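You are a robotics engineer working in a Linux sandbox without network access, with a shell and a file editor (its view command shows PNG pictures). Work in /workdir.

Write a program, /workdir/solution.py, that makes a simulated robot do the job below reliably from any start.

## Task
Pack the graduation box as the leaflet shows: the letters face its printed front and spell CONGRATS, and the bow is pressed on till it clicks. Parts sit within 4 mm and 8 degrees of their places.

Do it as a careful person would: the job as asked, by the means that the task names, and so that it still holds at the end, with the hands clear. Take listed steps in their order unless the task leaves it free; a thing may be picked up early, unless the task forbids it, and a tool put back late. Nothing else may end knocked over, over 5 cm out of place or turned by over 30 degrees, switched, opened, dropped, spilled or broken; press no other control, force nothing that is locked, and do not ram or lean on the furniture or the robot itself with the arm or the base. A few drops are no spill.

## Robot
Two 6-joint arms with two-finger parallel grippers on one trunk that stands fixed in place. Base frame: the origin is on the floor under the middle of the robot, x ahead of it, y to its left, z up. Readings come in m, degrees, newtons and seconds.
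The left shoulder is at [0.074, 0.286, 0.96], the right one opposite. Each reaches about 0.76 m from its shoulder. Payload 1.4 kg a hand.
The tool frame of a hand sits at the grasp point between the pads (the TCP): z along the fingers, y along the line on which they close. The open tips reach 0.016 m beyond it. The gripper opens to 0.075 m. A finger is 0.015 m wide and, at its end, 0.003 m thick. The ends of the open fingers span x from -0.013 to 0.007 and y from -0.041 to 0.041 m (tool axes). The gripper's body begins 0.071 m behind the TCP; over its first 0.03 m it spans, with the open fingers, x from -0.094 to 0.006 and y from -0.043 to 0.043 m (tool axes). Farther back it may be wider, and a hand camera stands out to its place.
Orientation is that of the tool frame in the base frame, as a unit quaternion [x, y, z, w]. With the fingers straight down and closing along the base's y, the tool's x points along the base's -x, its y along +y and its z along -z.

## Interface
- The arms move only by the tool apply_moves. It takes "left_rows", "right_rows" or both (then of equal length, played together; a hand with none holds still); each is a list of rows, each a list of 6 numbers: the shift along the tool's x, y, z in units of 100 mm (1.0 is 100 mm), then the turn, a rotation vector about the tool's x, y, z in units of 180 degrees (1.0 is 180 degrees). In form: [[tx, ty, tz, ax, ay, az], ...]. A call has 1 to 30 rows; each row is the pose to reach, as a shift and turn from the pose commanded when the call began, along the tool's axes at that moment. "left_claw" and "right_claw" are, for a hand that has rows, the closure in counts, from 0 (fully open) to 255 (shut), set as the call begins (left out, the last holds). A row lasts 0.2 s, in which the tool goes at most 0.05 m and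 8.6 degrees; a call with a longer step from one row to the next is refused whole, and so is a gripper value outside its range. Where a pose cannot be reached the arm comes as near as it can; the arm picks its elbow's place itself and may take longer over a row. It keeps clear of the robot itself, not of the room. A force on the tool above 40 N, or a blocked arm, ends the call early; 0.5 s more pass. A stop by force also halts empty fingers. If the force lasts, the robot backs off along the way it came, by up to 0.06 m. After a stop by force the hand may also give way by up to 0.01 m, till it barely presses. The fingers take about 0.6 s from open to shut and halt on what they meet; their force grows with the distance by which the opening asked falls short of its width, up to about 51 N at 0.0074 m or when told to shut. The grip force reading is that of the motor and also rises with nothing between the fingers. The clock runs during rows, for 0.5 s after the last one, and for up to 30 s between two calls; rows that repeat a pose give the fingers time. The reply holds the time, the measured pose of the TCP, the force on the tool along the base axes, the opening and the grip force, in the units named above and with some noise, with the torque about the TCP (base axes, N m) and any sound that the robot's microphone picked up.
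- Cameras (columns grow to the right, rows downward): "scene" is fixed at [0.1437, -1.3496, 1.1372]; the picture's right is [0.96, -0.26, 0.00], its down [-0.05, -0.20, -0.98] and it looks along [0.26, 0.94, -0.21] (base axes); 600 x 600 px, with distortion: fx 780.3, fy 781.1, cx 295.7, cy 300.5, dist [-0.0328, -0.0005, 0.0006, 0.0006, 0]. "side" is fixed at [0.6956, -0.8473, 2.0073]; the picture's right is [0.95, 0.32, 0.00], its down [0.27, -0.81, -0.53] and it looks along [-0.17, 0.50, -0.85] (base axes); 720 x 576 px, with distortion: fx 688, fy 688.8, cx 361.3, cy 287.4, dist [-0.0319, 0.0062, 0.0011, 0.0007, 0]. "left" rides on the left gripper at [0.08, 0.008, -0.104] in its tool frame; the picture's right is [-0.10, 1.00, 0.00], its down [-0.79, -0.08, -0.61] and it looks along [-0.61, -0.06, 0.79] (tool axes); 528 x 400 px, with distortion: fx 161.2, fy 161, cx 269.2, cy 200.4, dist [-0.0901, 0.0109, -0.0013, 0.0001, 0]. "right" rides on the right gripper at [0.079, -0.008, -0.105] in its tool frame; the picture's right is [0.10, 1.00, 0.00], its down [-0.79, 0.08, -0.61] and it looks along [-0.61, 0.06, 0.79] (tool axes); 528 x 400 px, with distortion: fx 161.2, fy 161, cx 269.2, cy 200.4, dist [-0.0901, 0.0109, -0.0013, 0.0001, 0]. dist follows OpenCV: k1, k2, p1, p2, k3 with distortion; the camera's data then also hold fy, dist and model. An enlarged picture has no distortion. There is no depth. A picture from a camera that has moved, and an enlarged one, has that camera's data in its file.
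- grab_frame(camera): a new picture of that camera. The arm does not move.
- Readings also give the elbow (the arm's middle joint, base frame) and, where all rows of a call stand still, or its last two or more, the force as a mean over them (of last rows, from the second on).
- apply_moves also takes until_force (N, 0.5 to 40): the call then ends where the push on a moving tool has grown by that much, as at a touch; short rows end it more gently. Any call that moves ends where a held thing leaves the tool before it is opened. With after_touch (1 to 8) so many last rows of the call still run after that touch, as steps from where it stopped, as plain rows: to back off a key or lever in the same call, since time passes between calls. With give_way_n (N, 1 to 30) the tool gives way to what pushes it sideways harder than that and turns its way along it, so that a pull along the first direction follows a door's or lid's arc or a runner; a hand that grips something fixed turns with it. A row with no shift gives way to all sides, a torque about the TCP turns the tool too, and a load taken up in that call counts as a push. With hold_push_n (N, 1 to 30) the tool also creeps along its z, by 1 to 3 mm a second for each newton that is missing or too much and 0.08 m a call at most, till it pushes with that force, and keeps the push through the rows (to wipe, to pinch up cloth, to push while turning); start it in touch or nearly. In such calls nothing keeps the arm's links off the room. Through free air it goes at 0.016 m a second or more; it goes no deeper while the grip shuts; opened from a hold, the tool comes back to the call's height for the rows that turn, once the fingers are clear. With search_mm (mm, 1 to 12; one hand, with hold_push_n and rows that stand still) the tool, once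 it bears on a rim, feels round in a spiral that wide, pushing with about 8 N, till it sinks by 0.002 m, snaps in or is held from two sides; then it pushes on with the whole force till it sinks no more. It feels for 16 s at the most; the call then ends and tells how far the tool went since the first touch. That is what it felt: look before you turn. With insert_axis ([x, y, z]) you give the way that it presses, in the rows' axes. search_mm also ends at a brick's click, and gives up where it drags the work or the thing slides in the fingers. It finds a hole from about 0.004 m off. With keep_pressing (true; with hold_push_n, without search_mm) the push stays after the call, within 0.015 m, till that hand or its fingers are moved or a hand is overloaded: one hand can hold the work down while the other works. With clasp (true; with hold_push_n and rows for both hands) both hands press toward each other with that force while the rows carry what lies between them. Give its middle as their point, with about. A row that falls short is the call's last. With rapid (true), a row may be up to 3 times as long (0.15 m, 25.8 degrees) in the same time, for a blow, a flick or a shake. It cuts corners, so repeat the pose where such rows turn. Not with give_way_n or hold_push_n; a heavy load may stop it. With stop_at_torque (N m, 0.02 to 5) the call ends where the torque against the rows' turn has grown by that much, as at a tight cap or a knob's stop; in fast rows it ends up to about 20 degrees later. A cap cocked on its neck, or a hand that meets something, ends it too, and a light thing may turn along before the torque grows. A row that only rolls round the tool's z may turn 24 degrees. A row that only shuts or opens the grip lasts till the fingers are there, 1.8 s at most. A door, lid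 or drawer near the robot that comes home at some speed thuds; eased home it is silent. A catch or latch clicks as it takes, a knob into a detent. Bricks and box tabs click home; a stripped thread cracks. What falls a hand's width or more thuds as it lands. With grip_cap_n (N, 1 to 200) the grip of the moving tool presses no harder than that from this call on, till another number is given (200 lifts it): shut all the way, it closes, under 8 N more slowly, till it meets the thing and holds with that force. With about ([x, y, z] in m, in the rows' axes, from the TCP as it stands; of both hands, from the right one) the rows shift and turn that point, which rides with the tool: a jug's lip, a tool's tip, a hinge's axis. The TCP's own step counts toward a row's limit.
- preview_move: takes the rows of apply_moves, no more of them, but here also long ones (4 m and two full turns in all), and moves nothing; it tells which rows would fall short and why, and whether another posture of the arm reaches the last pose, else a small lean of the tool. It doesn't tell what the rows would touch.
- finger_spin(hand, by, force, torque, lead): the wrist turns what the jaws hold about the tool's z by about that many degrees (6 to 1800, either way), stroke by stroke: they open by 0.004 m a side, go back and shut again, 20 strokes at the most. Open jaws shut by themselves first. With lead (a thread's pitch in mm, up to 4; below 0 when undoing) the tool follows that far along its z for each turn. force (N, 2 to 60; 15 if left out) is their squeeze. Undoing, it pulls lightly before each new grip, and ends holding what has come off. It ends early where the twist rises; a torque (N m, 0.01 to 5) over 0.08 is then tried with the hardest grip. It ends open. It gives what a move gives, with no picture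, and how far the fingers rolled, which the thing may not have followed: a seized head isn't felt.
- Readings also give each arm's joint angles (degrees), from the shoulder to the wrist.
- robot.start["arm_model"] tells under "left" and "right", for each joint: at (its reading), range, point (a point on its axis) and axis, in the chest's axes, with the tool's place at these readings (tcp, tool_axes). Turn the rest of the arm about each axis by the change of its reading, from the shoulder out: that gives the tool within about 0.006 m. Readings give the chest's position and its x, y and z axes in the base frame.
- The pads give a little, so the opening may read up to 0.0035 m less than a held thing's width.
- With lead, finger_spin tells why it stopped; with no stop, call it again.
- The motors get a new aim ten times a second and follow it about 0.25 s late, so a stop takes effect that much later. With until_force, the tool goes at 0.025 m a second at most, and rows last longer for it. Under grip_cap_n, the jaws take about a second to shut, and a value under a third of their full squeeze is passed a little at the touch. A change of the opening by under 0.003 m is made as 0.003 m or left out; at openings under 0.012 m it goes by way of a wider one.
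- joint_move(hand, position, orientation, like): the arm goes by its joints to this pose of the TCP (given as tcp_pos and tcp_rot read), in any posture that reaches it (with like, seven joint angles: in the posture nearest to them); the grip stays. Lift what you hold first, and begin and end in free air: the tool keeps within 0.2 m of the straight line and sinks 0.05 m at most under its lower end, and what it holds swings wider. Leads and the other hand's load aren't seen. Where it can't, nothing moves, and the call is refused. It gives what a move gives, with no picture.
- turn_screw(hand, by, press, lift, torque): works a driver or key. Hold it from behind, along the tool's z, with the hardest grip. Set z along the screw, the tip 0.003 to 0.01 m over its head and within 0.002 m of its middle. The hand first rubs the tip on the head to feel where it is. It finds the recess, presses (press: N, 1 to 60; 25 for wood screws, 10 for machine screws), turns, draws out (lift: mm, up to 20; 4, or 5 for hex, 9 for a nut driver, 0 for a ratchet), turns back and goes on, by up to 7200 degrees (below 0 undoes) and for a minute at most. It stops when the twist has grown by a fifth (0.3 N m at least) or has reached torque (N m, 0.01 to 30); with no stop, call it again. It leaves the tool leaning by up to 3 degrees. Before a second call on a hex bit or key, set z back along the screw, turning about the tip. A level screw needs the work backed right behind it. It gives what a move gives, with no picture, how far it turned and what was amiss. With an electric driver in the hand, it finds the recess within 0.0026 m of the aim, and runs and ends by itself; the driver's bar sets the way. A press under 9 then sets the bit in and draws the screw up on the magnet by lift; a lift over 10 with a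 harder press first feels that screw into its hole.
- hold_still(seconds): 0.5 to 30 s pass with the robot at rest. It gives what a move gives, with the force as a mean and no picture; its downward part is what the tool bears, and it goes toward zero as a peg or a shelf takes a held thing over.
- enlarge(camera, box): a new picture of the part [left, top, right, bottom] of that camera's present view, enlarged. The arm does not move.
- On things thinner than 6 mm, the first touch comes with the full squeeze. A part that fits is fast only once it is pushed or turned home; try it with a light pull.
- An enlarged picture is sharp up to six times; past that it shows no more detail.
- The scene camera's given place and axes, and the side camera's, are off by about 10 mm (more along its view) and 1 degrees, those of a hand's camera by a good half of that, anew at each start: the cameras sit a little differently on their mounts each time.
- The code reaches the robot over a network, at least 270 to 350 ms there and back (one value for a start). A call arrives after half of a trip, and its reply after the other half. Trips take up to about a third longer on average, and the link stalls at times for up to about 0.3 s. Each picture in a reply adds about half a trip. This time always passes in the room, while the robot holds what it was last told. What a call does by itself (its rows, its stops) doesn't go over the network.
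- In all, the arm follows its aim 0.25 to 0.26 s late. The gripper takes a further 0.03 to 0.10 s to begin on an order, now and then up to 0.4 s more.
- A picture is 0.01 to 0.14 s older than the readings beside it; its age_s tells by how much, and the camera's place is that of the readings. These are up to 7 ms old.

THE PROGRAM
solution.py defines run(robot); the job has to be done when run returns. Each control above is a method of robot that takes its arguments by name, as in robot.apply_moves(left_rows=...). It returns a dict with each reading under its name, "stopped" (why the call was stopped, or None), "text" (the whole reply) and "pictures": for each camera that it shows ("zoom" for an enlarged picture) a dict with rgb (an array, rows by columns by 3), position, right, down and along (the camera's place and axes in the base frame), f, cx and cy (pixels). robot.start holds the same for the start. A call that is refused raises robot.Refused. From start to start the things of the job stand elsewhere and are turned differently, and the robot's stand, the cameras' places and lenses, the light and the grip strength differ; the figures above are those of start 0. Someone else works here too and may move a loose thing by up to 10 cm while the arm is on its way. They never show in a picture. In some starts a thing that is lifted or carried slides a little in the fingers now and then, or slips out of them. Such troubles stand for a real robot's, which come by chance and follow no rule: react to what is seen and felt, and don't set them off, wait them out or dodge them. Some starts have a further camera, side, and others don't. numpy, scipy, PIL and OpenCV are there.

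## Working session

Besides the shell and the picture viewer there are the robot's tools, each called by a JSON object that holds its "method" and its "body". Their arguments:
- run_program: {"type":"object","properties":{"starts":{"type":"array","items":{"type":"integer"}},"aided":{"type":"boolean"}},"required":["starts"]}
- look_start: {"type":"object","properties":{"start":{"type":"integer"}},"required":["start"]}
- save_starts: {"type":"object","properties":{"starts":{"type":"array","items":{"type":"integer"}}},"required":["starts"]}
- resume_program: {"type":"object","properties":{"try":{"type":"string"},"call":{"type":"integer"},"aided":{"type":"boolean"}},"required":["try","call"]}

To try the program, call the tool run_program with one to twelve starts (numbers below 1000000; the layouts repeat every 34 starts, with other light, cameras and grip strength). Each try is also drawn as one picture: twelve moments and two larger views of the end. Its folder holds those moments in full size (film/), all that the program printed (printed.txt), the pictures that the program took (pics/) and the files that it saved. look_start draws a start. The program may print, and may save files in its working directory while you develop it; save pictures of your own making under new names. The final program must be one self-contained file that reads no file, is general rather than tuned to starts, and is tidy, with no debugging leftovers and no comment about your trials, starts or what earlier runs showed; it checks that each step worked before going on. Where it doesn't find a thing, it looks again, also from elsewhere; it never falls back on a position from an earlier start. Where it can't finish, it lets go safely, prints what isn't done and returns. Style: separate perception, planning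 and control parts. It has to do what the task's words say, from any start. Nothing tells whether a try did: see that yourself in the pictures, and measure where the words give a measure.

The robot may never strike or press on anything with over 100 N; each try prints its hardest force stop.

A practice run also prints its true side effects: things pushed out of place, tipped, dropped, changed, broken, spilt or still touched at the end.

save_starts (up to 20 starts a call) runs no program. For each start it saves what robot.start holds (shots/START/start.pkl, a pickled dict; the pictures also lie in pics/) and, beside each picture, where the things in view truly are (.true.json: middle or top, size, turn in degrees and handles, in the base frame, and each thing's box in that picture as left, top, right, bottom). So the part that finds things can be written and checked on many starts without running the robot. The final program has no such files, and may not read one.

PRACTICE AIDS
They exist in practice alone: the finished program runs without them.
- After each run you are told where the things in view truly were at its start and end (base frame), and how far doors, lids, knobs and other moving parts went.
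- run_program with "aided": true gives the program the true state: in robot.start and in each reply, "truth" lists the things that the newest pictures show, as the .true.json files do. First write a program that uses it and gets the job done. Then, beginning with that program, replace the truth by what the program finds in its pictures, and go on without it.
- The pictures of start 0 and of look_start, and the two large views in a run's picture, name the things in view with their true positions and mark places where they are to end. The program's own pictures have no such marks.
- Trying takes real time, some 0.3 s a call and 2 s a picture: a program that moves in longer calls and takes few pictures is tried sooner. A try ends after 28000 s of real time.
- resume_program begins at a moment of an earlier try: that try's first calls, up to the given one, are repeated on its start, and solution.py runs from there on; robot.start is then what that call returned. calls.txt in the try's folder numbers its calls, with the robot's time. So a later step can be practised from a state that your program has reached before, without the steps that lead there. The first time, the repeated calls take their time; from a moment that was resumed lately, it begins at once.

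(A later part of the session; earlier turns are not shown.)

```bash
cd /workdir; cat src/30_vision.py; ls runs/074_start38; cat runs/074_start38/printed.txt | tail -20
```

```text
# ======================================================================================
# Perception: pictures, edges and the fitting of known shapes
# ======================================================================================

def sample(image, pixels):
    """Interpolated values at an array of pixel positions."""
    flat = np.asarray(pixels, np.float32).reshape(-1, 2)
    grid = np.resize(flat, (len(flat) // 256 + 1, 256, 2)) if len(flat) else np.zeros((1, 1, 2), np.float32)
    values = cv2.remap(image, grid, None, cv2.INTER_LINEAR, borderMode=cv2.BORDER_REPLICATE)
    return values.reshape((-1,) + image.shape[2:])[:len(flat)].reshape(pixels.shape[:-1] + image.shape[2:])


def likeness(rgb, wanted):
    """Falls as the mix of red, green and blue departs from the wanted one, whatever the brightness."""
    mix, wanted = ((colour + 0.01) / (colour + 0.01).sum(-1, keepdims=True) for colour in (rgb, np.array(wanted)))
    miss, purer = (mix - wanted) / length(wanted - 1 / 3), unit_length(wanted - 1 / 3)
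    # Shade makes a colour purer, and sheen makes it somewhat paler.
    excess = miss @ purer
    allowed = excess * np.clip(0.92 + excess, 0, 0.5)
    return -np.log(1 + length(miss - allowed[..., None] * purer) / 0.22)


def hull(pixels):
    """Indices of the convex outline, in the order that has the outside on the right."""
    return cv2.convexHull(np.asarray(pixels * 16, np.float32), clockwise=False, returnPoints=False).ravel()


def right_of(directions):
    return directions[..., ::-1] * [1, -1] / (length(directions)[..., None] + 1e-12)


def depth_in(polygon, points):
    """How far inside a convex polygon the points lie."""
    normals = right_of(np.roll(polygon, -1, 0) - polygon)
    return np.min(np.sum(polygon * normals, 1) - points @ normals.T, -1)


class View:
    """An undistorted picture of a hand camera, with colours relative to the table's white."""

    def __init__(self, picture, white, joints, lag, gap, model):
        self.rgb = cv2.GaussianBlur(np.minimum(picture["rgb"] / white, 255 / white.max()).astype(np.float32), (0, 0), 0.7)
        self.focal, self.centre = picture["f"], np.array([picture["cx"], picture["cy"]])
        self.size = np.array(self.rgb.shape[1::-1])
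        self.joints, self.lag, self.gap, self.model = joints, lag, gap, model
        self.colours = {}
        self.locate()

    def locate(self):
        """Takes the camera's place from the arm's model as it now stands."""
        self.pose = self.model.camera(self.joints + self.model.play(self.lag))
        self.hand = self.pose @ inverse(self.model.camera_in_hand)

    def project(self, points):
        local = (points - origin(self.pose)) @ self.pose[:3, :3]
        depth = np.maximum(local[..., 2], 0.005)
        return self.focal * local[..., :2] / depth[..., None] + self.centre, depth

    def colour(self, name):
        """For each pixel, how well it matches a named colour or a given (r, g, b)."""
        if name not in self.colours:
            self.colours[name] = (COLOURS[name](self.rgb) if name in COLOURS else likeness(self.rgb, name)).astype(np.float32)
        return self.colours[name]

    def contains(self, pixels):
        return np.all((pixels > 3) & (pixels < self.size - 4), -1)

    def mask(self, solids, grow):
        mask = np.zeros(self.rgb.shape[:2], np.uint8)
        for solid in solids:
            pixels = np.clip(self.project(solid)[0], -4000, 4000)
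            cv2.fillConvexPoly(mask, np.round(pixels[hull(pixels)]).astype(np.int32), 1)
        return cv2.dilate(mask, np.ones((2 * grow + 1,) * 2, np.uint8))

    def shows(self, pixels):
        """Whether the pixels are in the picture and not taken up by the hand."""
        if "hand" not in self.colours:
            body = lattice([-0.1, 0.006], [-0.06, 0.06], [-0.042, -0.07])
            solids = [carry(self.hand, solid) for solid in finger_solids(self.gap) + [body]]
            self.colours["hand"] = self.mask(solids, 2 + int(self.focal / 150)).astype(np.float32)
        return self.contains(pixels) & (sample(self.colours["hand"], pixels) < 0.5)


def silhouette(view, pose, solids, covers=(), spacing=4):
    """Points on the joint outline of convex solids, and the outward normals in the picture."""
    outlines = []
    for solid in list(solids) + list(covers):
        solid = part_above(solid, carry(inverse(view.pose) @ pose, solid)[:, 2] - 0.006)
        if len(solid) > 2:
            pixels, depth = view.project(carry(pose, solid))
            order = hull(pixels)
            outlines.append((solid[order], pixels[order], depth[order]))
    points, normals = [np.zeros((0, 3))], [np.zeros((0, 2))]
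    for index, (corners, pixels, depth) in enumerate(outlines[:len(solids)]):
        sides = np.roll(pixels, -1, 0) - pixels
        ends = np.r_[0, np.cumsum(length(sides))]
        along = np.arange(spacing / 2, min(ends[-1], 20000), spacing)
        a = np.searchsorted(ends, along) - 1
        b = (a + 1) % len(corners)
        share = (along - ends[a]) / length(sides)[a]
        spots = pixels[a] + share[:, None] * sides[a]
        keep = view.contains(spots)
        for other, outline in enumerate(outlines):
            if other != index:
                keep &= depth_in(outline[1], spots) < (0.0 if other > index else -0.05)
        share = share * depth[a] / (share * depth[a] + (1 - share) * depth[b])
        points.append((corners[a] + share[:, None] * (corners[b] - corners[a]))[keep])
        normals.append(right_of(sides[a])[keep])
    return np.concatenate(points), np.concatenate(normals)


def picture_normals(view, pose, points, tangents, outward):
    """Normals in the picture of curves in space, on the side to which the outward vectors point."""
    pixels = view.project(carry(pose, points))[0]
    normals = right_of(view.project(carry(pose, points + 0.1 * MM * tangents))[0] - pixels)
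    side = np.sum((view.project(carry(pose, points + 0.1 * MM * outward))[0] - pixels) * normals, 1)
    return normals * np.where(side < 0, -1, 1)[:, None]


def find_edges(view, colour, pixels, normals, reach):
    """Along each normal, the place within reach (pixels) where the colour ends, and if there is one."""
    steps = np.arange(-np.ceil(reach) - 3, np.ceil(reach) + 4)
    profile = sample(view.colour(colour), pixels[:, None] + steps[:, None] * normals[:, None])
    fall = (profile[:, :-6] + profile[:, 1:-5] + profile[:, 2:-4]
            - profile[:, 4:-2] - profile[:, 5:-1] - profile[:, 6:]) / 3
    fall = np.minimum(length(fall), 0.5 + 0.1 * length(fall)) if fall.ndim == 3 else fall
    best = np.argmax(fall - 0.25 * (steps[3:-3] / reach) ** 2, 1)
    offset = steps[3:-3][best]
    steps = np.arange(-3.5, 3.6, 0.5)
    colours = sample(view.rgb, pixels[:, None] + (offset[:, None] + steps)[..., None] * normals[:, None])
    contrast = colours[:, :3].mean(1) - colours[:, -3:].mean(1)
    slope = np.maximum(-np.diff(np.einsum("ntc,nc->nt", colours, contrast), axis=1), 0)
    slope = np.maximum(slope - 0.4 * slope.max(1, keepdims=True), 0) + 1e-12
    offset = offset + slope @ (steps[:-1] + 0.25) / slope.sum(1)
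    return pixels + offset[:, None] * normals, fall[np.arange(len(best)), best] > 0.35


@dataclass
class Fit:
    """A pose, the share of the contour's points that lie on edges, and that share for its ends or its sides alone."""

    pose: np.ndarray
    information: np.ndarray
    support: float
    weakest: float
    points: int

    @property
    def trust(self):
        """A long thing that has been shifted lengthways still fits well at its sides."""
        return min(self.support, self.weakest + 0.2)

    @property
    def evidence(self):
        """For comparing attitudes, which show more or less of the contour."""
        return (self.support - 0.35) * self.points


def visible_contour(view, shape, pose, blockers):
    for points, normals, colour in shape.contour(view, pose):
        world = carry(pose, points)
        pixels = view.project(world)[0]
        keep = view.contains(pixels) if shape.is_hand else view.shows(pixels)
        for blocker in blockers:
            keep &= ~blocker.hides(origin(view.pose), world)
        if keep.any():
            yield points[keep], normals[keep], colour


def fit_shape(views, shape, pose, spread, reaches, blockers=(), prior=None):
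    """Moves the shape onto the edges of the pictures.

    The spread is how far it may differ from the prior, in its own axes. Each of the reaches is
    one round, in which edges are looked for that far from the shape's contour.
    """
    prior = pose if prior is None else prior
    stiffness = np.diag(1 / np.square(spread))
    for reach in reaches:
        matches = []
        for view in views:
            for points, normals, colour in visible_contour(view, shape, pose, blockers):
                pixels, depth = view.project(carry(pose, points))
                edges, found = find_edges(view, colour, pixels, normals, max(2.5, reach * view.focal / depth.mean()))
                matches.append((view, points, normals, edges, found))
        for _ in range(3):
            information, pull = np.zeros((6, 6)), stiffness @ unscrew(inverse(pose) @ prior)
            outward, close = np.zeros((0, 3)), np.zeros(0, bool)
            for view, points, normals, edges, found in matches:
                pixels, depth = view.project(carry(pose, points))
                zoom = view.focal / depth
                miss = np.sum((edges - pixels) * normals, 1)
                slope = np.c_[normals, -np.sum(normals * (pixels - view.centre), 1) / view.focal] * zoom[:, None]
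                slope = slope @ view.pose[:3, :3].T @ pose[:3, :3]
                noise = 0.35 + zoom * reach / 6
                outward, close = np.r_[outward, slope], np.r_[close, found & (np.abs(miss) < 2 * noise)]
                slope = np.c_[slope, np.cross(points, slope)]
                weight = found * min(1, 40 / (found.sum() + 1)) / (noise ** 2 + miss ** 2)
                information += slope.T @ (weight[:, None] * slope)
                pull += slope.T @ (weight * miss)
            pose = pose @ screw(np.linalg.solve(information + stiffness, pull))
    ends = np.abs(outward[:, 0]) > np.abs(outward[:, 1])
    weakest = min((close[part].sum() + 2) / (part.sum() + 2) for part in (ends, ~ends))
    return Fit(pose, information, close.sum() / max(len(close), 1), weakest, len(close))


def contrast(views, colour, marked, blank, poses):
    """For each pose, the colour's mean at the marked points less that at the blank ones."""
    means = []
    for points in (marked, blank):
        amount, count = 0.0, 0.2 * len(points)
        for view in views:
            pixels = view.project(carry(poses, points))[0]
            seen = view.shows(pixels)
            amount, count = amount + np.sum(seen * sample(view.colour(colour), pixels), -1), count + seen.sum(-1)
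        means.append((amount, count - 0.2 * len(points), count))
    (on, on_count, on_full), (off, off_count, off_full) = means
    trust = np.minimum(on_count / on_full, off_count / off_full)
    return trust * (on / np.maximum(on_count, 1) - off / np.maximum(off_count, 1))


def climb(score, pose, reach, step, yaw_reach, yaw_step):
    """The pose nearby with the best score, from a coarse grid and a finer one."""
    for spans in ((reach, step, yaw_reach, yaw_step), (step, step / 3, yaw_step, yaw_step / 3)):
        shifts, yaws = (np.arange(-span, span + by / 2, by) for span, by in (spans[:2], spans[2:]))
        x, y, yaw = lattice(shifts, shifts, yaws).T
        poses = pose @ upright(x, y, 0, yaw)
        pose = poses[np.argmax(score(poses))]
    return pose


PLAN_CELL = 3 * MM
PLAN_X, PLAN_Y = np.arange(0.1, 1.0, PLAN_CELL), np.arange(-0.8, 0.8, PLAN_CELL)


def plan_map(views, colour, height):
    """Where the views agree that the colour is at this height; one half where none shows anything."""
    points = lattice(PLAN_X, PLAN_Y, [height])
    layers = []
    for view in views:
        pixels = view.project(points)[0]
        ray = points - origin(view.pose)
        seen = view.shows(pixels) & (length(ray[:, :2]) < -1.9 * ray[:, 2])
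        layers.append(np.where(seen, sample(view.colour(colour), pixels), np.nan))
    layers = np.sort(layers, 0)
    lowest = np.take_along_axis(layers, np.isfinite(layers).sum(0, keepdims=True) // 4, 0)
    return np.nan_to_num(lowest, nan=0.5).astype(np.float32).reshape(len(PLAN_X), len(PLAN_Y))


def candidates(views, shape, table, count=1, allowed=None):
    """The places on the table where the shape's pattern shows best, as (score, pose)."""
    plan = plan_map(views, shape.plan_colour, table + shape.plan_height * shape.unit)
    reach = int(1.25 * shape.radius / PLAN_CELL) + 3
    x, y = np.mgrid[-reach:reach + 1, -reach:reach + 1] * PLAN_CELL / shape.unit
    scores = []
    for yaw in shape.plan_yaws:
        inside, outside = shape.pattern(x * np.cos(yaw) + y * np.sin(yaw), y * np.cos(yaw) - x * np.sin(yaw))
        scores.append(cv2.filter2D(plan, -1, (inside / inside.sum() - outside / outside.sum()).astype(np.float32)))
    score, which, spots = np.max(scores, 0).ravel(), np.argmax(scores, 0).ravel(), lattice(PLAN_X, PLAN_Y)
    if allowed:
        score[~allowed(spots)] = -1
    found = []
    for _ in range(count):
        best = np.argmax(score)
        found.append((float(score[best]), shape.from_plan(views, upright(*spots[best], table, shape.plan_yaws[which[best]]))))
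        score[length(spots - spots[best]) < 0.04] = -1
    return found


def patches(views, tint, radius, table, allowed, count=4):
    """The points at which all views show a patch of that colour and radius best."""
    heights, scores = table + np.arange(4, 115, 10) * MM, []
    distance = np.hypot(*np.mgrid[-15:16, -15:16]) * PLAN_CELL / radius
    inside, ring = distance < 0.9, (distance > 1.2) & (distance < 1.7)
    kernel = (inside / inside.sum() - 0.7 * ring / ring.sum()).astype(np.float32)
    for height in heights:
        pixels = [view.project(lattice(PLAN_X, PLAN_Y, [height]))[0].reshape(len(PLAN_X), -1, 2) for view in views]
        plans = [view.shows(spots) * np.exp(sample(view.colour(tint), spots)) for view, spots in zip(views, pixels)]
        scores.append(np.min([cv2.filter2D(plan, -1, kernel) for plan in plans], 0))
    score, points, found = np.stack(scores, -1).ravel(), lattice(PLAN_X, PLAN_Y, heights), []
    points = points[np.argsort(-score)[:20000]]
    points = points[allowed(points)]
    while len(points) and len(found) < count:
        found.append(points[0])
        points = points[length((points - points[0]) * [1, 1, 0.2]) > 2 * radius]
    return found


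class Eye:
    """The camera on one hand."""

    WIDE = (100, 20, 440, 277)
    FINGERS = (180, 150, 360, 286)

    def __init__(self, robot, arm):
        self.robot, self.arm = robot, arm
        first = robot.start["pictures"][arm.side]
        self.lens = first["f"], np.array([first["cx"], first["cy"]]), first["dist"]
        self.size = np.array(first["rgb"].shape[1::-1])
        self.mount = inverse(arm.reading) @ self.stated_pose(first)
        arm.model.mount = arm.model.camera_in_hand = self.mount
        self.tints, self.level = [], 180.0

    @staticmethod
    def stated_pose(picture):
        pose = shift(*picture["position"])
        pose[:3, :3] = Rotation.from_matrix(np.c_[picture["right"], picture["down"], picture["along"]]).as_matrix()
        return pose

    def look(self, box=WIDE):
        picture = self.robot.enlarge(camera=self.arm.side, box=[int(edge) for edge in box])["pictures"]["zoom"]
        joints = self.arm.model.backward(self.stated_pose(picture) @ inverse(self.mount))
        return View(picture, self.white(picture["rgb"]), joints, self.arm.lag, self.arm.gap, self.arm.model)

    def white(self, rgb):
        """The table's colour in this picture: the camera's tint at the picture's exposure."""
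        pixels = cv2.resize(np.asarray(rgb, np.float32), None, fx=0.25, fy=0.25, interpolation=cv2.INTER_AREA).reshape(-1, 3)
        if len(self.tints) < 15:
            usable = pixels[pixels.max(1) < 245]
            bright = np.median(usable[usable.min(1) >= np.percentile(usable.min(1), 70)], 0)
            self.tints.append(bright / bright.mean())
        tint = np.median(self.tints, 0)
        plain = pixels / tint
        plain = plain[(saturation(plain) < 0.05) & (plain.min(1) > 90)]
        if len(plain) > 0.03 * len(pixels):
            self.level = np.percentile(plain.mean(1), 65)
        return (tint * self.level).astype(np.float32)

    def look_at(self, points):
        """A picture that is filled by the points."""
        focal, centre, distortion = self.lens
        local = carry(inverse(self.arm.model.camera(self.arm.joints)), points)
        rays = np.clip(local[:, :2] / np.maximum(local[:, 2:], 0.01), -1.5, 1.5)
        radius = np.sum(rays ** 2, 1, keepdims=True)
        pixels = centre + focal * rays * (1 + distortion[0] * radius + distortion[1] * radius ** 2)
        low, high = pixels.min(0), pixels.max(0)
        half = self.size / 2 * np.clip(np.max((high - low) / self.size), 1 / 6, 0.68)
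        middle = np.clip((low + high) / 2, half, self.size - half)
        return self.look(np.r_[middle - half, middle + half])
calls.txt
film
film.png
log.pkl
pics
printed.txt
solution.py
TROUBLE the rack was not found
```

```bash
cd /workdir; sed -n 68,190p src/25_shapes.py; cat src/40_calibration.py src/50_planning.py
```

```text
    """How a part is held: at spots (x, y, azimuth of the hand, cost), with the fingertips above a floor.

    A delicate part is squashed by a set amount only, since a capped force is passed at the touch.
    """

    spots: list
    height: float
    floor: float
    width: float
    force: float
    slack: float = 9
    deeper: float = 0
    weight: float = 0
    squash: float = 0
    turn_costs: tuple = (0,)


class Shape:
    """A part whose outline shows as the end of one colour."""

    colour = plan_colour = None
    plan_height, least_score, least_support, usable_support, sure_support = 0, 0.55, 0.5, 0, 0.75
    plan_yaws, least_points, tolerance, blind_tilt = np.arange(0, 180, 3) * DEG, 30, 2.2 * MM, 90 * DEG
    # A small part may fall over. It is then found by a patch of its tint: its radius and the height of its middle.
    patch, finding_support, spins, jaw_axes = None, 0.7, np.array([0, 22]) * DEG, circle(1, 0)
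    symmetry, berth, most_lean, wobble, pivot, steadiness = 2, 15 * MM, 1.5 * DEG, 0.4 * DEG, 0, 0
    is_hand = is_springy = snug = False
    # The room that it takes, as upright columns: x, y, half length, half width, rounding, top.
    COLUMNS = []

    def __init__(self, scale=1.0, tint=None):
        self.unit, self.tint = scale * MM, tint
        self.columns = np.array(self.COLUMNS) * self.unit
        self.footprint = np.concatenate([np.zeros((1, 3))] + [rectangle(half_x, half_y, 0, 8) + circle(rounding, 0, x, y, 32)
                                                              for x, y, half_x, half_y, rounding, _ in self.columns[:1]])
        self.solids = [solid * self.unit for solid in self.build()]
        self.screens = [planes_of(solid * self.unit) for solid in self.opaque()]
        self.corners = np.concatenate(self.solids + [np.zeros((1, 3))])
        self.height, self.radius = self.corners[:, 2].max(), length(self.corners[:, :2]).max()

    def build(self):
        """Its convex pieces."""
        return []

    def opaque(self):
        """The pieces that hide what is behind them."""
        return self.build()

    def hides(self, camera, points):
        return np.any([np.zeros(len(points), bool)] + [pierce(planes, camera, points) for planes in self.screens], 0)

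    def pattern(self, x, y):
        """Where the plan colour is and where it is not, seen from above."""
        radius = np.hypot(x, y)
        return radius < 18, (radius > 29) & (radius < 35)

    def contour(self, view, pose):
        """Points of its edges, their normals in the picture, and the colour that ends there."""
        return [(*silhouette(view, pose, self.solids), self.colour)]

    def levelled(self, pose):
        """The upright pose that leaves the pivot where it is."""
        height = self.pivot * self.unit
        return upright(*carry(pose, [0, 0, height]), heading(pose)) @ shift(z=-height)

    def swung(self, pose):
        """Poses into which it may turn as the fingers shut on it, or as it misses its seat."""
        return []

    def blindness(self, hands):
        """The cost of seating it with these grasps: seen too much from the side, it is hard to tell how far away it is."""
        return 0.6 * np.maximum(np.pi - lean(hands) - self.blind_tilt, 0) / DEG

    def entry(self, pose, depth, arm_base):
        """The poses that it passes on its way down into a seat."""
        return []

    def from_plan(self, views, pose):
        """The pose that a match of its pattern stands for."""
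        return pose

    def settle(self, views, pose, reach):
        """A first guess that is near enough for the fit of the edges."""
        return pose


class Fingers(Shape):
    is_hand = True

    def contour(self, view, pose):
        points, normals = silhouette(view, pose, finger_solids(view.gap))
        tips = points[:, 2] > -0.04
        return [(points[tips], normals[tips], "finger")]


class Box(Shape):
    colour = plan_colour = "navy"
    plan_height, least_support = 12, 0.62
    FLOOR, LEDGE = 4, 6
    symmetry, grip = 1, Grip(lattice([-131.6, 131.6], [-30, 0, 30], [-90 * DEG, 90 * DEG], [0]), 16, 8, 3, 14)
    COLUMNS = [(0, 0, 139, 79.3, 0, FLOOR), (131.6, 0, 1.5, 73.5, 0, 23.6), (-131.6, 0, 1.5, 73.5, 0, 23.6),
               (0, 72, 133, 1.5, 0, 23.6), (0, -72, 133, 1.5, 0, 23.6)]

    def build(self, flare=0.0):
        walls = np.r_[block(133.1, 73.5, 3.7, 19.6, 6), rectangle(131.1 - flare, 71.5 - flare, 23.6, 6)]
        return [block(139 + flare, 79.3 + flare, 0, 3.7, 6), walls]

    def opaque(self):
        return [block(half_x, half_y, 0, top) + [x, y, 0] for x, y, half_x, half_y, _, top in self.COLUMNS[1:]]

    def pattern(self, x, y):
        edge = np.maximum(np.abs(x) - 133, np.abs(y) - 73)
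        return (edge > -14) & (edge < -2), (edge > 14) & (edge < 26)

    def fill(self):
        """With the insert in it, only a thin dark rim of its own colour is left to see and to hold."""
        self.colour, self.grip = "filled box", replace(self.grip, height=21, floor=18, slack=7)
        self.solids = [solid * self.unit for solid in self.build(flare=0.5)]

    def veil(self):
        """Through the lid its colour is washed out, and glare may hide parts of it."""
        self.colour, self.least_support, self.usable_support = "dark", 0.2, 0.9



# ======================================================================================
# Perception: calibration of both arms on the box
# ======================================================================================

class Calibration:
    """The errors of both arms, the table's height and the kit's scale, from many views of the box."""

    # Joint offsets, sag, camera mount, drift, backlash and tilt of the shoulder, as in Kinematics.
    USUAL = np.r_[np.zeros(6), [0.035 * DEG] * 2, np.zeros(10), -0.5 * DEG, 0, Kinematics.BACKLASH, [-0.22 * DEG] * 2]
    SPREAD = np.r_[np.array([0.4, 0.4, 0.5, 3.5, 2.5, 2.5, 0.03, 0.03]) * DEG, [7 * MM] * 3, [0.5 * DEG] * 3,
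                   [0.03] * 3, [0.5 * DEG] * 3, 0.2 * Kinematics.BACKLASH, [0.2 * DEG] * 2]
    SLACK = np.r_[[0.6 * MM] * 3, [0.12 * DEG] * 3]
    MIDDLE = np.array([0, 25, 80, 70, 90, 0]) * DEG

    def __init__(self, models, table):
        self.models = models
        self.mounts = {side: model.mount for side, model in models.items()}
        self.sights = {side: [] for side in models}
        self.errors = {side: np.zeros(len(self.SPREAD)) for side in models}
        self.first_table = table
        self.fingers_seen = dict.fromkeys(models, False)
        self.kit = np.array([0.5, 0, table, 0, 0.97])

    @property
    def box(self):
        return upright(*self.kit[:4])

    @property
    def scale(self):
        return self.kit[4]

    def guesses(self, side, view):
        """Where the box may be; an arm without any sight yet may be far off."""
        if self.sights[side]:
            yield self.box
            return
        for table in self.kit[2] + np.array([0, 0.03, -0.03]):
            yield alike(candidates([view], Box(self.scale), table)[0][1], self.box)

    def sight(self, side, view):
        """Looks for the box in one more view and refines that arm. Returns whether it was found."""
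        reaches = np.array([40, 30, 25, 20, 14, 9, 5, 3, 2, 1]) * MM
        fit = max((fit_shape([view], Box(self.scale), guess, [0.03] * 3 + [5 * DEG] * 3, reaches)
                   for guess in self.guesses(side, view)), key=lambda fit: fit.support)
        if fit.support < (0.7 if self.sights[side] else 0.85) or fit.points < 40:
            return False
        first_arm = not any(sights for other, sights in self.sights.items() if other != side)
        if first_arm and not self.sights[side]:
            self.kit[[0, 1, 3]] = *origin(fit.pose)[:2], heading(fit.pose)
        lever = inverse(fit.pose) @ view.hand
        stretched = ramp(view.joints[2], 45 * DEG, 25 * DEG)
        slack = unscrew(lever @ screw(np.diag(self.SLACK * (1 + stretched))) @ inverse(lever))
        covariance = np.linalg.inv(fit.information + np.eye(6)) + slack.T @ slack
        seen = inverse(view.pose) @ fit.pose
        seen[:3, 3] /= self.scale
        self.sights[side].append((view.joints, view.lag, seen, np.linalg.cholesky(np.linalg.inv(covariance)).T))
        self.refine([side], first_arm, 8)
        return True

    def sight_fingers(self, side, views):
        """Finds the camera's true place on the hand from the outline of the fingers."""
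        model = self.models[side]
        for view in views:
            view.pose = model.camera_in_hand
        reaches = np.array([14, 10, 7, 5, 3, 2, 1, 1]) * MM
        fit = fit_shape(views, Fingers(), np.eye(4), [8 * MM] * 3 + [0.5 * DEG] * 3, reaches)
        self.fingers_seen[side] = fit.support > 0.5
        model.camera_in_hand = inverse(fit.pose) @ model.camera_in_hand if self.fingers_seen[side] else model.mount
        self.refine([other for other, sights in self.sights.items() if sights])

    def refine(self, sides, with_kit=True, rounds=30):
        """Fits from the present values and afresh; near a stretched elbow the fit has false minima."""
        def misses(values, least_bend):
            if with_kit:
                self.kit = values[-5:].copy()
            self.errors.update(zip(sides, values[:len(sides) * len(self.SPREAD)].reshape(len(sides), -1).copy()))
            usual = [(self.kit[2] - self.first_table) / 0.05, (self.scale - 0.97) / 0.05]
            return np.concatenate([usual] + [self.apply(side, least_bend) for side in sides])

        def solve(values, least_bend=0.0):
            return least_squares(misses, values, loss="soft_l1", f_scale=2, x_scale=steps, max_nfev=rounds, args=[least_bend])

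        errors, kit = np.concatenate([self.errors[side] for side in sides]), self.kit[:5 * with_kit]
        steps = np.r_[np.ones(len(errors)), np.full(len(kit), 0.01)]
        results = solve(np.r_[errors, kit]), solve(solve(np.r_[0 * errors, kit], 50 * DEG).x)
        misses(min(results, key=lambda result: result.cost).x, 0.0)

    def apply(self, side, least_bend):
        """Puts the errors into the arm's model. Returns how badly they fit, in standard deviations."""
        model = self.models[side]
        values = self.USUAL + self.errors[side] * self.SPREAD
        model.offsets, model.flex, mount, model.drift, model.backlash, tilt = np.split(values, [6, 8, 14, 20, 26])
        model.mount = self.mounts[side] @ screw(mount)
        model.stance = shift(*model.base) @ turn(X, model.sign * tilt[0]) @ turn(Y, tilt[1]) @ shift(*-model.base)
        astray = origin(model.camera(self.MIDDLE) @ inverse(model.mount)) - origin(model.forward(self.MIDDLE))
        used = [sight[0][2] > least_bend for sight in self.sights[side]]
        loose = origin(model.mount @ inverse(model.camera_in_hand)) * self.fingers_seen[side]
        return np.r_[self.errors[side], astray / (6 * MM), loose / (1.5 * MM), self.misfit(side)[used].ravel()]

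    def misfit(self, side):
        model = self.models[side]
        joints, lags, seen, weights = map(np.array, zip(*self.sights[side]))
        expected = inverse(model.camera(joints + model.play(lags))) @ self.box
        expected[:, :3, 3] /= self.scale
        return np.einsum("nij,nj->ni", weights, unscrew(inverse(seen) @ expected))


# ======================================================================================
# Planning
# ======================================================================================

def viewing_poses(model, target, table, count):
    """Poses that look at the target from as different joint angles as possible, in a short tour."""
    distance, tilt, swing, roll = lattice([0.24, 0.3, 0.36], np.arange(0, 50, 10) * DEG,
                                          np.arange(-45, 46, 15) * DEG, np.array([-25, 0, 25]) * DEG).T
    poses = tool_pose(np.zeros(3), model.azimuth(target) + swing, tilt) @ turn(Z, roll)
    aim = origin(model.camera_in_hand) + distance[:, None] * [-0.17, 0, 0.985]
    poses[:, :3, 3] = target - np.einsum("nij,nj->ni", poses[:, :3, :3], aim)
    cameras = origin(poses @ model.camera_in_hand)
    good = (model.margin(poses) > 3 * DEG) & (origin(poses)[:, 2] > table + 0.15) & (cameras[:, 2] > table + 0.18)
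    good &= (origin(poses)[:, 0] < target[0] + 0.02) & (length(origin(poses)[:, :2] - model.base[:2]) > 0.27)
    poses = poses[good & (model.joints(poses, 2)[:, 2] > 32 * DEG)]
    joints = model.joints(poses) * [2, 1, 1, 1, 1, 0.5]
    chosen = [np.argmin(length(joints - joints.mean(0)))]
    while len(chosen) < count:
        chosen.append(np.argmax(length(joints[:, None] - joints[chosen]).min(1)))
    tour = [chosen.pop(0)]
    while chosen:
        tour.append(chosen.pop(np.argmin(length(joints[chosen] - joints[tour[-1]]))))
    return poses[tour]


def radial_pose(model, outward, radius, height, tilt):
    """A pose in the arm's own plane; the angle counts from straight ahead towards the arm's side."""
    azimuth = -model.sign * outward * DEG
    point = model.base + [radius * np.cos(azimuth), radius * np.sin(azimuth), height]
    return tool_pose(point, azimuth, tilt * DEG)


PARKING = (35, 0.3, 0.03, 5)
FIRST_LOOKS = [(0.0, 0.0), (0.06, 0.0), (0.0, 0.12), (0.0, -0.12), (-0.08, 0.0)]
SECOND_LOOKS = [(0.06, 0.07), (-0.07, -0.06), (0.0, 0.15)]
SEARCH = np.array([(0.0, 0.1), (0.0, -0.1), (-0.1, 0.0), (0.09, 0.0)])
SURVEY = {"left": [(-0.08, -0.03), (-0.26, 0.05), (-0.12, 0.2), (0.1, 0.16), (0.1, 0.42), (-0.12, 0.46), (-0.28, 0.36)],
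          "right": [(0.06, -0.02), (-0.12, -0.12), (0.12, -0.36), (-0.1, -0.42), (-0.18, -0.28)]}


def search_spots(thing):
    """Where to look for a lost thing: where it should be, along the way that it was carried, and round both ends."""
    way, spots = [point[:2] for point in [origin(thing.pose)] + thing.trail], []
    for spot in way + [end + offset for end in way[:2] for offset in SEARCH]:
        if all(length(spot - other) > 0.08 for other in spots):
            spots.append(spot)
    return spots


def overview_pose(model, target, distance=0.38):
    """The pose from which the target is seen best: steeply, clear of the fingers, from about that far."""
    radius, height, tilt = lattice(np.arange(0.26, 0.56, 0.02), np.arange(0.17, 0.38, 0.02), np.arange(-10, 41, 4) * DEG).T
    azimuth = model.azimuth(target)
    points = np.c_[model.base[:2] + radius[:, None] * [np.cos(azimuth), np.sin(azimuth)], target[2] + height]
    poses = tool_pose(points, azimuth, tilt)
    cameras = poses @ model.camera_in_hand
    rays, seen = target - origin(cameras), carry(inverse(cameras), target)
    cost = (length(rays[:, :2]) / rays[:, 2]) ** 2 + 4 * (length(rays) / distance - 1) ** 2
    cost += 6 * (np.arctan2(seen[:, 1], seen[:, 2]) + 28 * DEG) ** 2
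    allowed = (model.margin(poses) > 0) & (length(points[:, :2] - model.base[:2]) < max(0.3, length(target[:2] - model.base[:2]) - 0.05))
    return poses[np.argmin(np.where(allowed, cost, np.inf))]
```

```bash
cd /workdir; cat src/55_moves.py
```

```text
# ======================================================================================
# Planning: grasps, moves and paths
# ======================================================================================

HOVER, AWKWARD = 0.04, 16
PRESSING_FORCES = range(4, 32, 3)
TILTS = np.r_[np.arange(4, 53, 4), 54, 56, 58, 62, 66, 70, 74, 77] * DEG
BACK_TILTS = np.array([-20, -12, -4]) * DEG
ALL_TILTS = np.arange(-40, 57, 4) * DEG


def twists(shape):
    return turn(Z, np.arange(shape.symmetry) * 2 * np.pi / shape.symmetry)


def opening(thing):
    grip = thing.shape.grip
    return min(FULL_GAP, grip.width * thing.shape.unit + grip.slack * MM * (1.3 if has_fallen(thing.pose) else 2))


def letting_go(thing):
    grip = thing.shape.grip
    return min(FULL_GAP, grip.width * thing.shape.unit + 2 * (grip.slack - 3) * MM)


def upright_grasps(shape):
    grip = shape.grip
    x, y, azimuth, cost, tilt = np.array([[*spot, tilt] for spot in grip.spots for tilt in np.r_[BACK_TILTS, TILTS]]).T
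    hands = tool_pose(np.c_[x, y, 0 * x] * shape.unit, azimuth, tilt) @ shift(*-PAD)
    hands[:, 2, 3] += np.maximum((grip.height - grip.deeper) * shape.unit, grip.floor * shape.unit - carry(hands, TIP)[:, 2])
    return hands, cost + 2 * (tilt < 0)


def lying_grasps(shape, pose):
    """Grasps at every tilt round each line along which the jaws can shut, with the fingertips not below the part."""
    axes = shape.jaw_axes @ pose[:3, :3].T
    x, y, z = np.repeat(axes[np.abs(axes[:, 2]) < 0.65], len(ALL_TILTS), 0).T
    hands = upright(*carry(pose, [0, 0, shape.grip.height * shape.unit]), np.arctan2(-x, y)) @ turn(X, np.arcsin(z))
    hands = hands @ turn(Y, np.pi - np.resize(ALL_TILTS, len(x))) @ shift(*-PAD)
    tips = carry(hands, lattice(FINGER[0, 1:3], np.array([-0.5, 0.5]) * shape.grip.width * shape.unit, FINGER[0, :1]))
    hands[:, 2, 3] += np.maximum(carry(pose, shape.corners)[:, 2].min() - tips[..., 2].min(1), 0)
    return inverse(pose) @ hands, (z / 0.25) ** 2


def grasps(shape, pose):
    """How a part can be taken from that pose: the hand in its frame, for each of its turns and each style, and their costs."""
    hands, cost = lying_grasps(shape, pose) if has_fallen(pose) else upright_grasps(shape)
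    clear = Thing("part", shape, np.eye(4)).distance(carry(hands, CAMERA)) > CAMERA_RADIUS + 4 * MM
    return twists(shape)[:, None] @ hands[clear], cost[clear]


def awkwardness(model, hands):
    """How badly the arm stands at these poses; infinite out of reach."""
    joints = model.joints(hands, 2)
    margin = np.minimum(joints - JOINT_LOW, JOINT_HIGH - joints).min(-1)
    radial = model.azimuth(origin(hands))
    swing = np.abs(wrap(np.arctan2(-hands[..., 0, 1], hands[..., 1, 1]) - radial))
    cost = ((np.pi - lean(hands)) / (40 * DEG)) ** 2 + (swing / (60 * DEG)) ** 2 + 2 * ramp(margin, 8 * DEG, 0) ** 2
    cost += 5 * ramp(joints[..., 2], 80 * DEG, JOINT_LOW[2]) ** 2 + 3 * ramp(model.sign * radial, 55 * DEG, 85 * DEG)
    return np.where((margin > 0) & (swing < 100 * DEG) & (np.abs(radial) < 85 * DEG), cost, np.inf)


def crowding(hands, gap, obstacles, table):
    """How close the hand comes to things at these poses; infinite where it would touch them."""
    centres, radii = hand_balls(gap)
    points = carry(hands, centres)
    near = [thing for thing in obstacles if length(origin(hands) - thing.middle).min(initial=1) < thing.shape.radius + 0.2]
    gaps = np.array([(distance - radii).min(-1) for distance in [points[..., 2] - table] + [thing.distance(points) for thing in near]])
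    return np.where(gaps.min(0) > MM, np.sum(4 * ramp(gaps, 10 * MM, 0) ** 3, 0), np.inf)


@dataclass
class Seat:
    """A part's place: a point of its base, how deep it goes in there, and the thing that it lines up with."""

    base: Thing
    point: np.ndarray
    depth: float
    guide: Thing
    attitude: np.ndarray

    @classmethod
    def on_table(cls, pose, attitude):
        spot = Thing("table", None, pose)
        return cls(spot, np.zeros(3), 0.01, spot, attitude)

    @property
    def pose(self):
        return upright(*carry(self.base.pose, self.point), heading(self.guide.pose)) @ self.attitude

    def holds(self, thing):
        miss = inverse(self.pose) @ thing.pose
        turned = thing.shape.symmetry <= 2 and abs(wrap(heading(miss), np.pi)) > 6 * DEG or lean(miss) > 2.5 * DEG
        return length(origin(miss)[:2]) < 4.5 * MM + thing.shape.wobble * thing.shape.pivot * MM and abs(miss[2, 3]) < 4 * MM and not turned


@dataclass
class Move:
    """The arm that is to move a thing, the pose of its hand in the thing's frame, and where it goes."""

    side: str
    grasp: np.ndarray
    cost: float
    seat: Seat = None


class Planner:
    def __init__(self, scene, models):
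        self.scene, self.models, self.dead_ends = scene, models, []

    def hand_costs(self, side, hands, gap, thing):
        model, cost = self.models[side], np.full(hands.shape[:-2], np.inf)
        within = (hands[..., 2, 2] < -0.3) & (np.abs(hands[..., 2, 1]) < 0.66)
        cost[within] = awkwardness(model, hands[within]) + 0.2 * awkwardness(model, shift(z=0.6 * HOVER) @ hands[within])
        within = np.isfinite(cost)
        cost[within] += crowding(hands[within], gap, self.scene.others(thing), self.scene.table)
        for pose in self.dead_ends:
            turned = 3 - np.sum(hands[..., :3, :3] * pose[:3, :3], (-1, -2))
            cost += 4 * np.exp(-(apart(hands, pose) / 0.03) ** 2 - turned / (12 * DEG) ** 2)
        return cost

    def costs(self, thing, hands, gap):
        return np.array([self.hand_costs(side, hands, gap, thing) for side in self.models])

    def taking(self, thing, pose):
        """For each arm, each turn and each style of grasp, the cost of taking the thing from that pose."""
        shape, (hands, cost) = thing.shape, grasps(thing.shape, pose)
        hands = hands[:1] if has_fallen(pose) else hands
        return cost + self.costs(thing, pose @ hands, opening(thing)) + np.resize(shape.grip.turn_costs, (len(hands), 1))

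    def putting(self, thing, seat, source):
        """For each arm and each style of grasp at the source, the cost of putting the thing into the seat."""
        hands, cost = grasps(thing.shape, source)
        cost = cost + bool(seat.base.shape) * thing.shape.blindness(hands) + 3 * ramp(np.pi - lean(seat.pose @ hands), 54 * DEG, 66 * DEG)
        return np.min(cost + self.costs(thing, seat.pose @ hands, letting_go(thing)), 1, keepdims=True)

    def cheapest(self, thing, costs):
        arm, twist, style = np.unravel_index(np.argmin(costs), costs.shape)
        return Move(list(self.models)[arm], grasps(thing.shape, thing.pose)[0][twist, style], costs.min())

    def transfer(self, thing, seat):
        return replace(self.cheapest(thing, self.taking(thing, thing.pose) + self.putting(thing, seat, thing.pose)), seat=seat)

    def drag(self, thing, goal):
        """A move along the table that keeps one grasp all the way."""
        costs = []
        for pose in slide(goal, thing.pose, 4):
            self.scene.move(thing, pose)
            costs.append(self.taking(thing, pose))
        return self.cheapest(thing, np.mean(costs, 0))

    def attitude(self, side, thing, hold, goal):
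        """How to turn and tip a thing at its goal, as it lies in the hand, so that the arm stands well, and the cost of that."""
        axis = np.r_[inverse(hold)[:2, 1], 0]
        shares = np.linspace(-1, 1, 5)
        turns = twists(thing.shape)[:, None] @ screw(np.outer(shares * thing.shape.most_lean, np.r_[0, 0, 0, axis]))
        cost = self.hand_costs(side, goal @ turns @ inverse(hold), letting_go(thing), thing) + 3 * np.abs(shares)
        return turns[np.unravel_index(np.argmin(cost), cost.shape)], cost.min()

    def refuges(self, side, thing, hold):
        """Seats that a thing can be put into as it lies in the hand: the handiest two of each kind."""
        attitudes = [turn(X, 25 * DEG), turn(X, 90 * DEG)] * bool(thing.shape.patch) + [thing.pose]
        for seats in [self.stands(thing)] + [self.tipped_seats(thing, attitude) for attitude in attitudes]:
            costs = [self.attitude(side, thing, hold, seat.pose)[1] for seat in seats]
            yield from (seats[index] for index in np.argsort(costs)[:2] if np.isfinite(costs[index]))

    def pressing(self, thing):
        """The arm that is to press on top of the thing with shut fingers, and the pose of its hand."""
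        top, choices = carry(thing.pose, [0, 0, thing.shape.height]), []
        for side, model in self.models.items():
            hands = tool_pose(top, model.azimuth(top), TILTS) @ shift(*-TIP)
            choices += zip(self.hand_costs(side, hands, 0, thing), itertools.repeat(side), hands)
        return min(choices, key=lambda choice: choice[0])[1:]

    def room(self, shape, poses, obstacles):
        """At each pose, the least distance from the part's footprint to the table's edge and to the obstacles."""
        rims = carry(poses, shape.footprint)
        edge = depth_in(self.scene.outline, rims[..., :2])
        return np.min([edge] + [thing.beside(rims) for thing in obstacles], 0).min(-1)

    def hazard(self, thing, poses):
        """The cost of carrying a thing that may slip to these places: a long way, or near the table's edge."""
        return 8 * apart(poses, thing.pose) + 8 * ramp(depth_in(self.scene.outline, origin(poses)[..., :2]), 0.16, 0.03) ** 2

    def free_places(self, thing, reserved):
        """Places to set the thing down, those first that are handy for an arm and near to it."""
        yaws = [0] if thing.shape.symmetry > 2 else np.arange(0, 180, 30) * DEG
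        x, y, yaw = lattice(np.arange(0.25, 0.7, 0.03), np.arange(-0.66, 0.67, 0.03), yaws).T
        poses = upright(x, y, self.scene.table, yaw)
        room = self.room(thing.shape, poses, self.scene.others(thing) + list(reserved))
        handy = np.min([np.abs(length(np.c_[x, y] - model.base[:2]) - 0.38) for model in self.models.values()], 0)
        order = np.argsort(handy + 0.04 * self.hazard(thing, poses) - 2 * np.minimum(room, 0.05))
        return poses[order[room[order] > 0.02]]

    def table_seats(self, thing, reserved=()):
        """The handiest free places, and some of all the others."""
        places = self.free_places(thing, reserved)
        return [Seat.on_table(place, np.eye(4)) for place in np.r_[places[:24], places[24::len(places) // 24 + 1]]]

    def tipped_seats(self, thing, attitude):
        """Seats on the table in which the thing is tipped as in that pose, facing all ways."""
        corners = carry(attitude, thing.shape.corners)
        attitude = shift(*-corners.mean(0)[:2], -corners[:, 2].min()) @ attitude
        return [Seat.on_table(place, turn(Z, yaw) @ attitude)
                for place in self.free_places(thing, ())[:48:6] for yaw in np.arange(0, 360, 30) * DEG]

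    def stands(self, thing):
        """Seats in which the thing can wait upright. A round thing rights itself when it is set down tipped."""
        if not isinstance(thing.shape, Pick):
            return self.tipped_seats(thing, turn(X, 25 * DEG)) if has_fallen(thing.pose) else self.table_seats(thing)
        unit, taken = thing.shape.unit, [pick.base for pick in self.scene.picks]
        return [Seat(cake, np.array([0, 0, Cake.HOLE_FLOOR * unit]), Cake.HOLE_DEPTH * unit, self.scene.box, turn(Z, yaw))
                for cake in self.scene.cakes if cake not in taken for yaw in np.arange(0, 180, 30) * DEG]

    def stopover(self, thing, seats, goals=()):
        """The move to the best of the seats on the way to any of the goals; its cost is that of both moves."""
        def left_in(seat):
            return seat.pose if has_fallen(seat.pose) else thing.shape.levelled(seat.pose)

        taking, best = self.taking(thing, thing.pose), Move(None, None, np.inf)
        if not seats or not np.isfinite(taking).any():
            return best
        onward = np.min([self.putting(thing, goal, left_in(seats[0])) for goal in goals], 0) if goals else 0
        hazards = self.hazard(thing, np.array([seat.pose for seat in seats]))
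        for seat, hazard in zip(seats, hazards - hazards.min()):
            cost = np.min(self.taking(thing, left_in(seat)) + onward) + hazard
            if cost + taking.min() < best.cost:
                move = self.cheapest(thing, cost + taking + self.putting(thing, seat, thing.pose))
                best = replace(move, seat=seat) if move.cost < best.cost else best
        return best

    def next_move(self, thing, seat):
        """The move straight to the seat or, where that is awkward, one to a place from which it is easier."""
        fallen, move = has_fallen(thing.pose), self.transfer(thing, seat)
        if fallen and not isinstance(thing.shape, Pick):
            move.cost = np.inf
        if move.cost > 10:
            other = self.stopover(thing, self.stands(thing), [seat])
            move = other if other.cost + 2 < move.cost else move
        for attitude in (turn(X, 90 * DEG), thing.pose):
            if fallen and move.cost > 10:
                other = self.stopover(thing, self.tipped_seats(thing, attitude), self.stands(thing))
                move = other if other.cost + 6 < move.cost else move
        return move

    def tow(self, insert, seat):
        """How to draw the insert nearer with shut fingers in a hole: the arm, the hand's path and where it ends."""
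        side = min(self.models, key=lambda side: length(self.models[side].base - insert.middle))
        model, putting, best = self.models[side], self.putting(insert, seat, insert.pose), (np.inf, None, None)
        holes = carry(insert.pose, np.c_[SLOTS, np.full(len(SLOTS), 3)] * insert.shape.unit)
        swings, tilts = np.meshgrid(np.array([-20, 0, 20]) * DEG, TILTS, indexing="ij")
        for hole, slant in itertools.product(holes[np.argsort(length(holes - model.base))[:4]], np.arange(-60, 61, 20) * DEG):
            way = -turn(Z, model.azimuth(hole) + slant)[:3, 0]
            tips = hole + np.arange(0, 0.17, 0.02)[:, None] * way
            hands = tool_pose(tips[:, None, None], model.azimuth(tips)[:, None, None] + swings, tilts) @ shift(*-TIP)
            costs = self.hand_costs(side, hands, 0, insert)
            for count, pose in enumerate(trail(insert.pose, tips + 0.022 * way, 0.012), 2):
                worst = costs[:count].min(2).max(0)
                if not np.isfinite(worst.min()) or self.room(insert.shape, pose, self.scene.others(insert)) < 0:
                    break
                taking = self.taking(insert, pose)
                cost = 0.5 * worst.min() + min(taking.min(), 15) + min(np.min(taking + putting), 12)
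                cost += 20 * max(length(origin(pose) - model.base), 0.6)
                if cost < best[0]:
                    chosen = np.argmin(worst)
                    best = cost, hands[np.arange(count), chosen, costs[:count, chosen].argmin(1)], pose
        if best[1] is None:
            raise OutOfReach(insert)
        return side, *best[1:]

    def swept(self, thing, goal):
        return [Thing(thing.name, thing.shape, pose) for pose in slide(thing.pose, goal, 7)]

    def clearing(self, thing, goal):
        """The move that takes a thing out of the box's way, and leaves room to set down an insert that lies far off."""
        insert, reserved = self.scene.insert, self.swept(self.scene.box, goal)
        if not insert.base and self.taking(insert, insert.pose).min() > 2:
            reserved += [replace(insert, pose=pose) for pose in self.free_places(insert, reserved)[:1]]
        return self.stopover(thing, self.table_seats(thing, reserved))

    def freeing(self, thing):
        """A cake or the bow that hems a fallen thing in, and the move that takes it away."""
        head = carry(thing.pose, [0, 0, thing.shape.grip.height * thing.shape.unit])
        reserved = [Thing("room for the hand", Cake(3), shift(*head))]
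        for other in sorted(self.scene.cakes + [self.scene.bow], key=lambda other: other.beside(head)):
            if other is not thing and other.beside(head) < 0.06:
                move = self.stopover(other, self.table_seats(other, reserved))
                if np.isfinite(move.cost):
                    return other, move
        raise OutOfReach(thing)

    def in_the_way(self, thing, goal):
        swept = self.swept(thing, goal)
        return [other for other in self.scene.loose_things if min(part.beside(other.middle) for part in swept)
                < min(other.shape.radius + 0.02, thing.beside(other.middle) - 3 * MM)]

    def packing_cost(self, poses):
        """How awkward the corner slots are to fill, with the box at each of these poses; the far arm needs a stopover."""
        cost = 0
        for things, height in ((self.scene.cakes, 4), (self.scene.picks, 20)):
            shape, source = things[0].shape, np.mean([thing.middle for thing in things], 0)
            hands = grasps(shape, np.eye(4))[0][::max(1, shape.symmetry // 8)].reshape(-1, 4, 4)
            near, far = sorted(self.models.values(), key=lambda model: length(model.base - source))
            for x, y in (SLOTS[0], SLOTS[3], SLOTS[4], SLOTS[7]):
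                slots = (poses @ shift(x * shape.unit, y * shape.unit, height * shape.unit))[:, None] @ hands
                costs = np.minimum(awkwardness(near, slots), awkwardness(far, slots) + 3) + shape.blindness(hands)
                cost = cost + 12 * np.tanh(costs.min(1) / 12)
        return cost

    def blocking_cost(self, poses):
        """How much harder it is to take the far ones of the small things, with the full box at each of these poses."""
        full_box, cost = Thing("full box", self.scene.lid.shape, np.eye(4)), 0
        for thing in self.scene.loose_things:
            hands, styles = grasps(thing.shape, thing.pose)
            hands = thing.pose @ hands
            costs = styles + np.min([awkwardness(model, hands) for model in self.models.values()], 0)
            if 1.5 < costs.min() < np.inf:
                costs += crowding(hands, opening(thing), self.scene.others(thing, *self.scene.stack(self.scene.box)), self.scene.table)
                best = np.unravel_index(np.argsort(costs, None)[:40], costs.shape)
                blocked = costs[best] + crowding(inverse(poses)[:, None] @ hands[best], opening(thing), [full_box], -1)
                cost = cost + np.minimum(blocked.min(1), 40)
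        return cost

    def packing_places(self):
        """Places for the box that are better than its own, the best first: handy for both arms, with little to clear away."""
        scene, box = self.scene, self.scene.box
        x, y, yaw = lattice(np.arange(-0.2, 0.05, 0.02), np.arange(-0.09, 0.1, 0.03), np.arange(-24, 25, 12) * DEG).T
        poses = upright(*(origin(box.pose) + np.c_[x, y, 0 * x]).T, heading(box.pose) + yaw)
        fixed = [thing for thing in (scene.rack, scene.insert, scene.lid, scene.leaflet) if not thing.base]
        room = np.array([self.room(box.shape, pose, fixed) for pose in slide(box.pose, poses, 5)])
        poses = np.r_[[box.pose], poses[(room[1:].min(0) > np.minimum(room[0], 0.02)) & (room[-1] > 0.02)]]
        cost = self.packing_cost(poses) + self.blocking_cost(poses) + 4 * (np.arange(len(poses)) > 0)
        cost += [len(self.in_the_way(box, pose)) for pose in poses]
        return poses[np.argsort(cost)[:np.sum(cost < cost[0])]]


def slide(first, last, count):
    """Poses from one upright pose to another."""
    share = np.linspace(0, 1, count).reshape((-1,) + (1,) * (np.ndim(last) - 2))
    points = origin(first) + share[..., None] * (origin(last) - origin(first))
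    return upright(*np.moveaxis(points, -1, 0), heading(first) + share * wrap(heading(last) - heading(first)))


def trail(pose, hooks, play, gyration=0.085):
    """The poses of a flat thing that a hook with some play draws along a line of points."""
    point = carry(inverse(pose), hooks[0])
    for hook in hooks[1:] - play * unit_length(hooks[1] - hooks[0]):
        lever = np.cross([0, 0, 1], carry(pose, point) - origin(pose)) / gyration
        step = np.linalg.solve(np.eye(3) + np.outer(lever, lever), hook - carry(pose, point))
        pose = upright(*origin(pose) + step, heading(pose) + lever @ step / gyration)
        yield pose


def blend(first, last, shares=np.linspace(0, 1, 16)):
    """Poses along the straight line from one to the other."""
    poses = first @ screw(shares[:, None] * unscrew(inverse(first) @ last))
    poses[:, :3, 3] = origin(first) + shares[:, None] * (origin(last) - origin(first))
    return poses


def swing(model, first, last, dip):
    """Poses from one to the other that go round the arm's base, drawn in by the dip at half way."""
    time = np.linspace(0, 1, 32)
    shares = time - (dip > 0) * 0.9 * np.sin(2 * np.pi * time) / (2 * np.pi)
    planes = shift(*model.base) @ turn(Z, np.interp(shares, [0, 1], model.azimuth(origin(np.array([first, last])))))
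    local = blend(inverse(planes[0]) @ first, inverse(planes[-1]) @ last, shares)
    local[:, 0, 3] -= np.clip(local[:, 0, 3] - 0.3, 0, dip * np.sin(np.pi * time))
    return planes @ local


def bent(joints, least):
    """Draws the hand towards the shoulder as far as is needed to keep the elbow bent."""
    return joints + np.maximum(least - joints[..., 2:3], 0) * [0, -0.49, 1, -0.51, 0, 0]


def within_reach(model, poses, least_bend):
    return model.forward(bent(model.backward(poses), least_bend))


def route(scene, model, first, last, gap, load=None):
    """The way up and the way across, high without a load, and with one as low as is safe and over the table."""
    centres, radii = hand_balls(gap)
    if load:
        centres = np.r_[centres, carry(inverse(first) @ load.pose, load.shape.footprint)]
        radii = np.r_[radii, np.full(len(centres) - len(radii), 5 * MM + 0.15 * load.shape.radius)]
    bends = np.clip(model.backward(np.array([first, last]))[:, 2], 30 * DEG, 45 * DEG)
    lowest, ways = max(first[2, 3], last[2, 3], 0 if load else scene.table + 0.135), []
    for height in lowest + np.arange(0, 0.17, 0.015):
        up, down = (within_reach(model, blend(end, shift(z=height - end[2, 3]) @ end), bend) for end, bend in zip((first, last), bends))
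        for dip in (0, 0.06, 0.12):
            across = within_reach(model, swing(model, up[-1], down[-1], dip), np.linspace(*bends, 32)[:, None])
            points = carry(across, centres)
            room = min((thing.distance(points) - radii).min() - thing.shape.berth for thing in scene.others(load))
            if load:
                inside = depth_in(scene.outline, origin(across)[:, :2])
                room = min(room, inside.min() - min(inside[0], inside[-1], 0.1) + 5 * MM)
            if room > 0:
                return up, across
            ways.append((room, up, across))
    return max(ways, key=lambda way: way[0])[1:]
```

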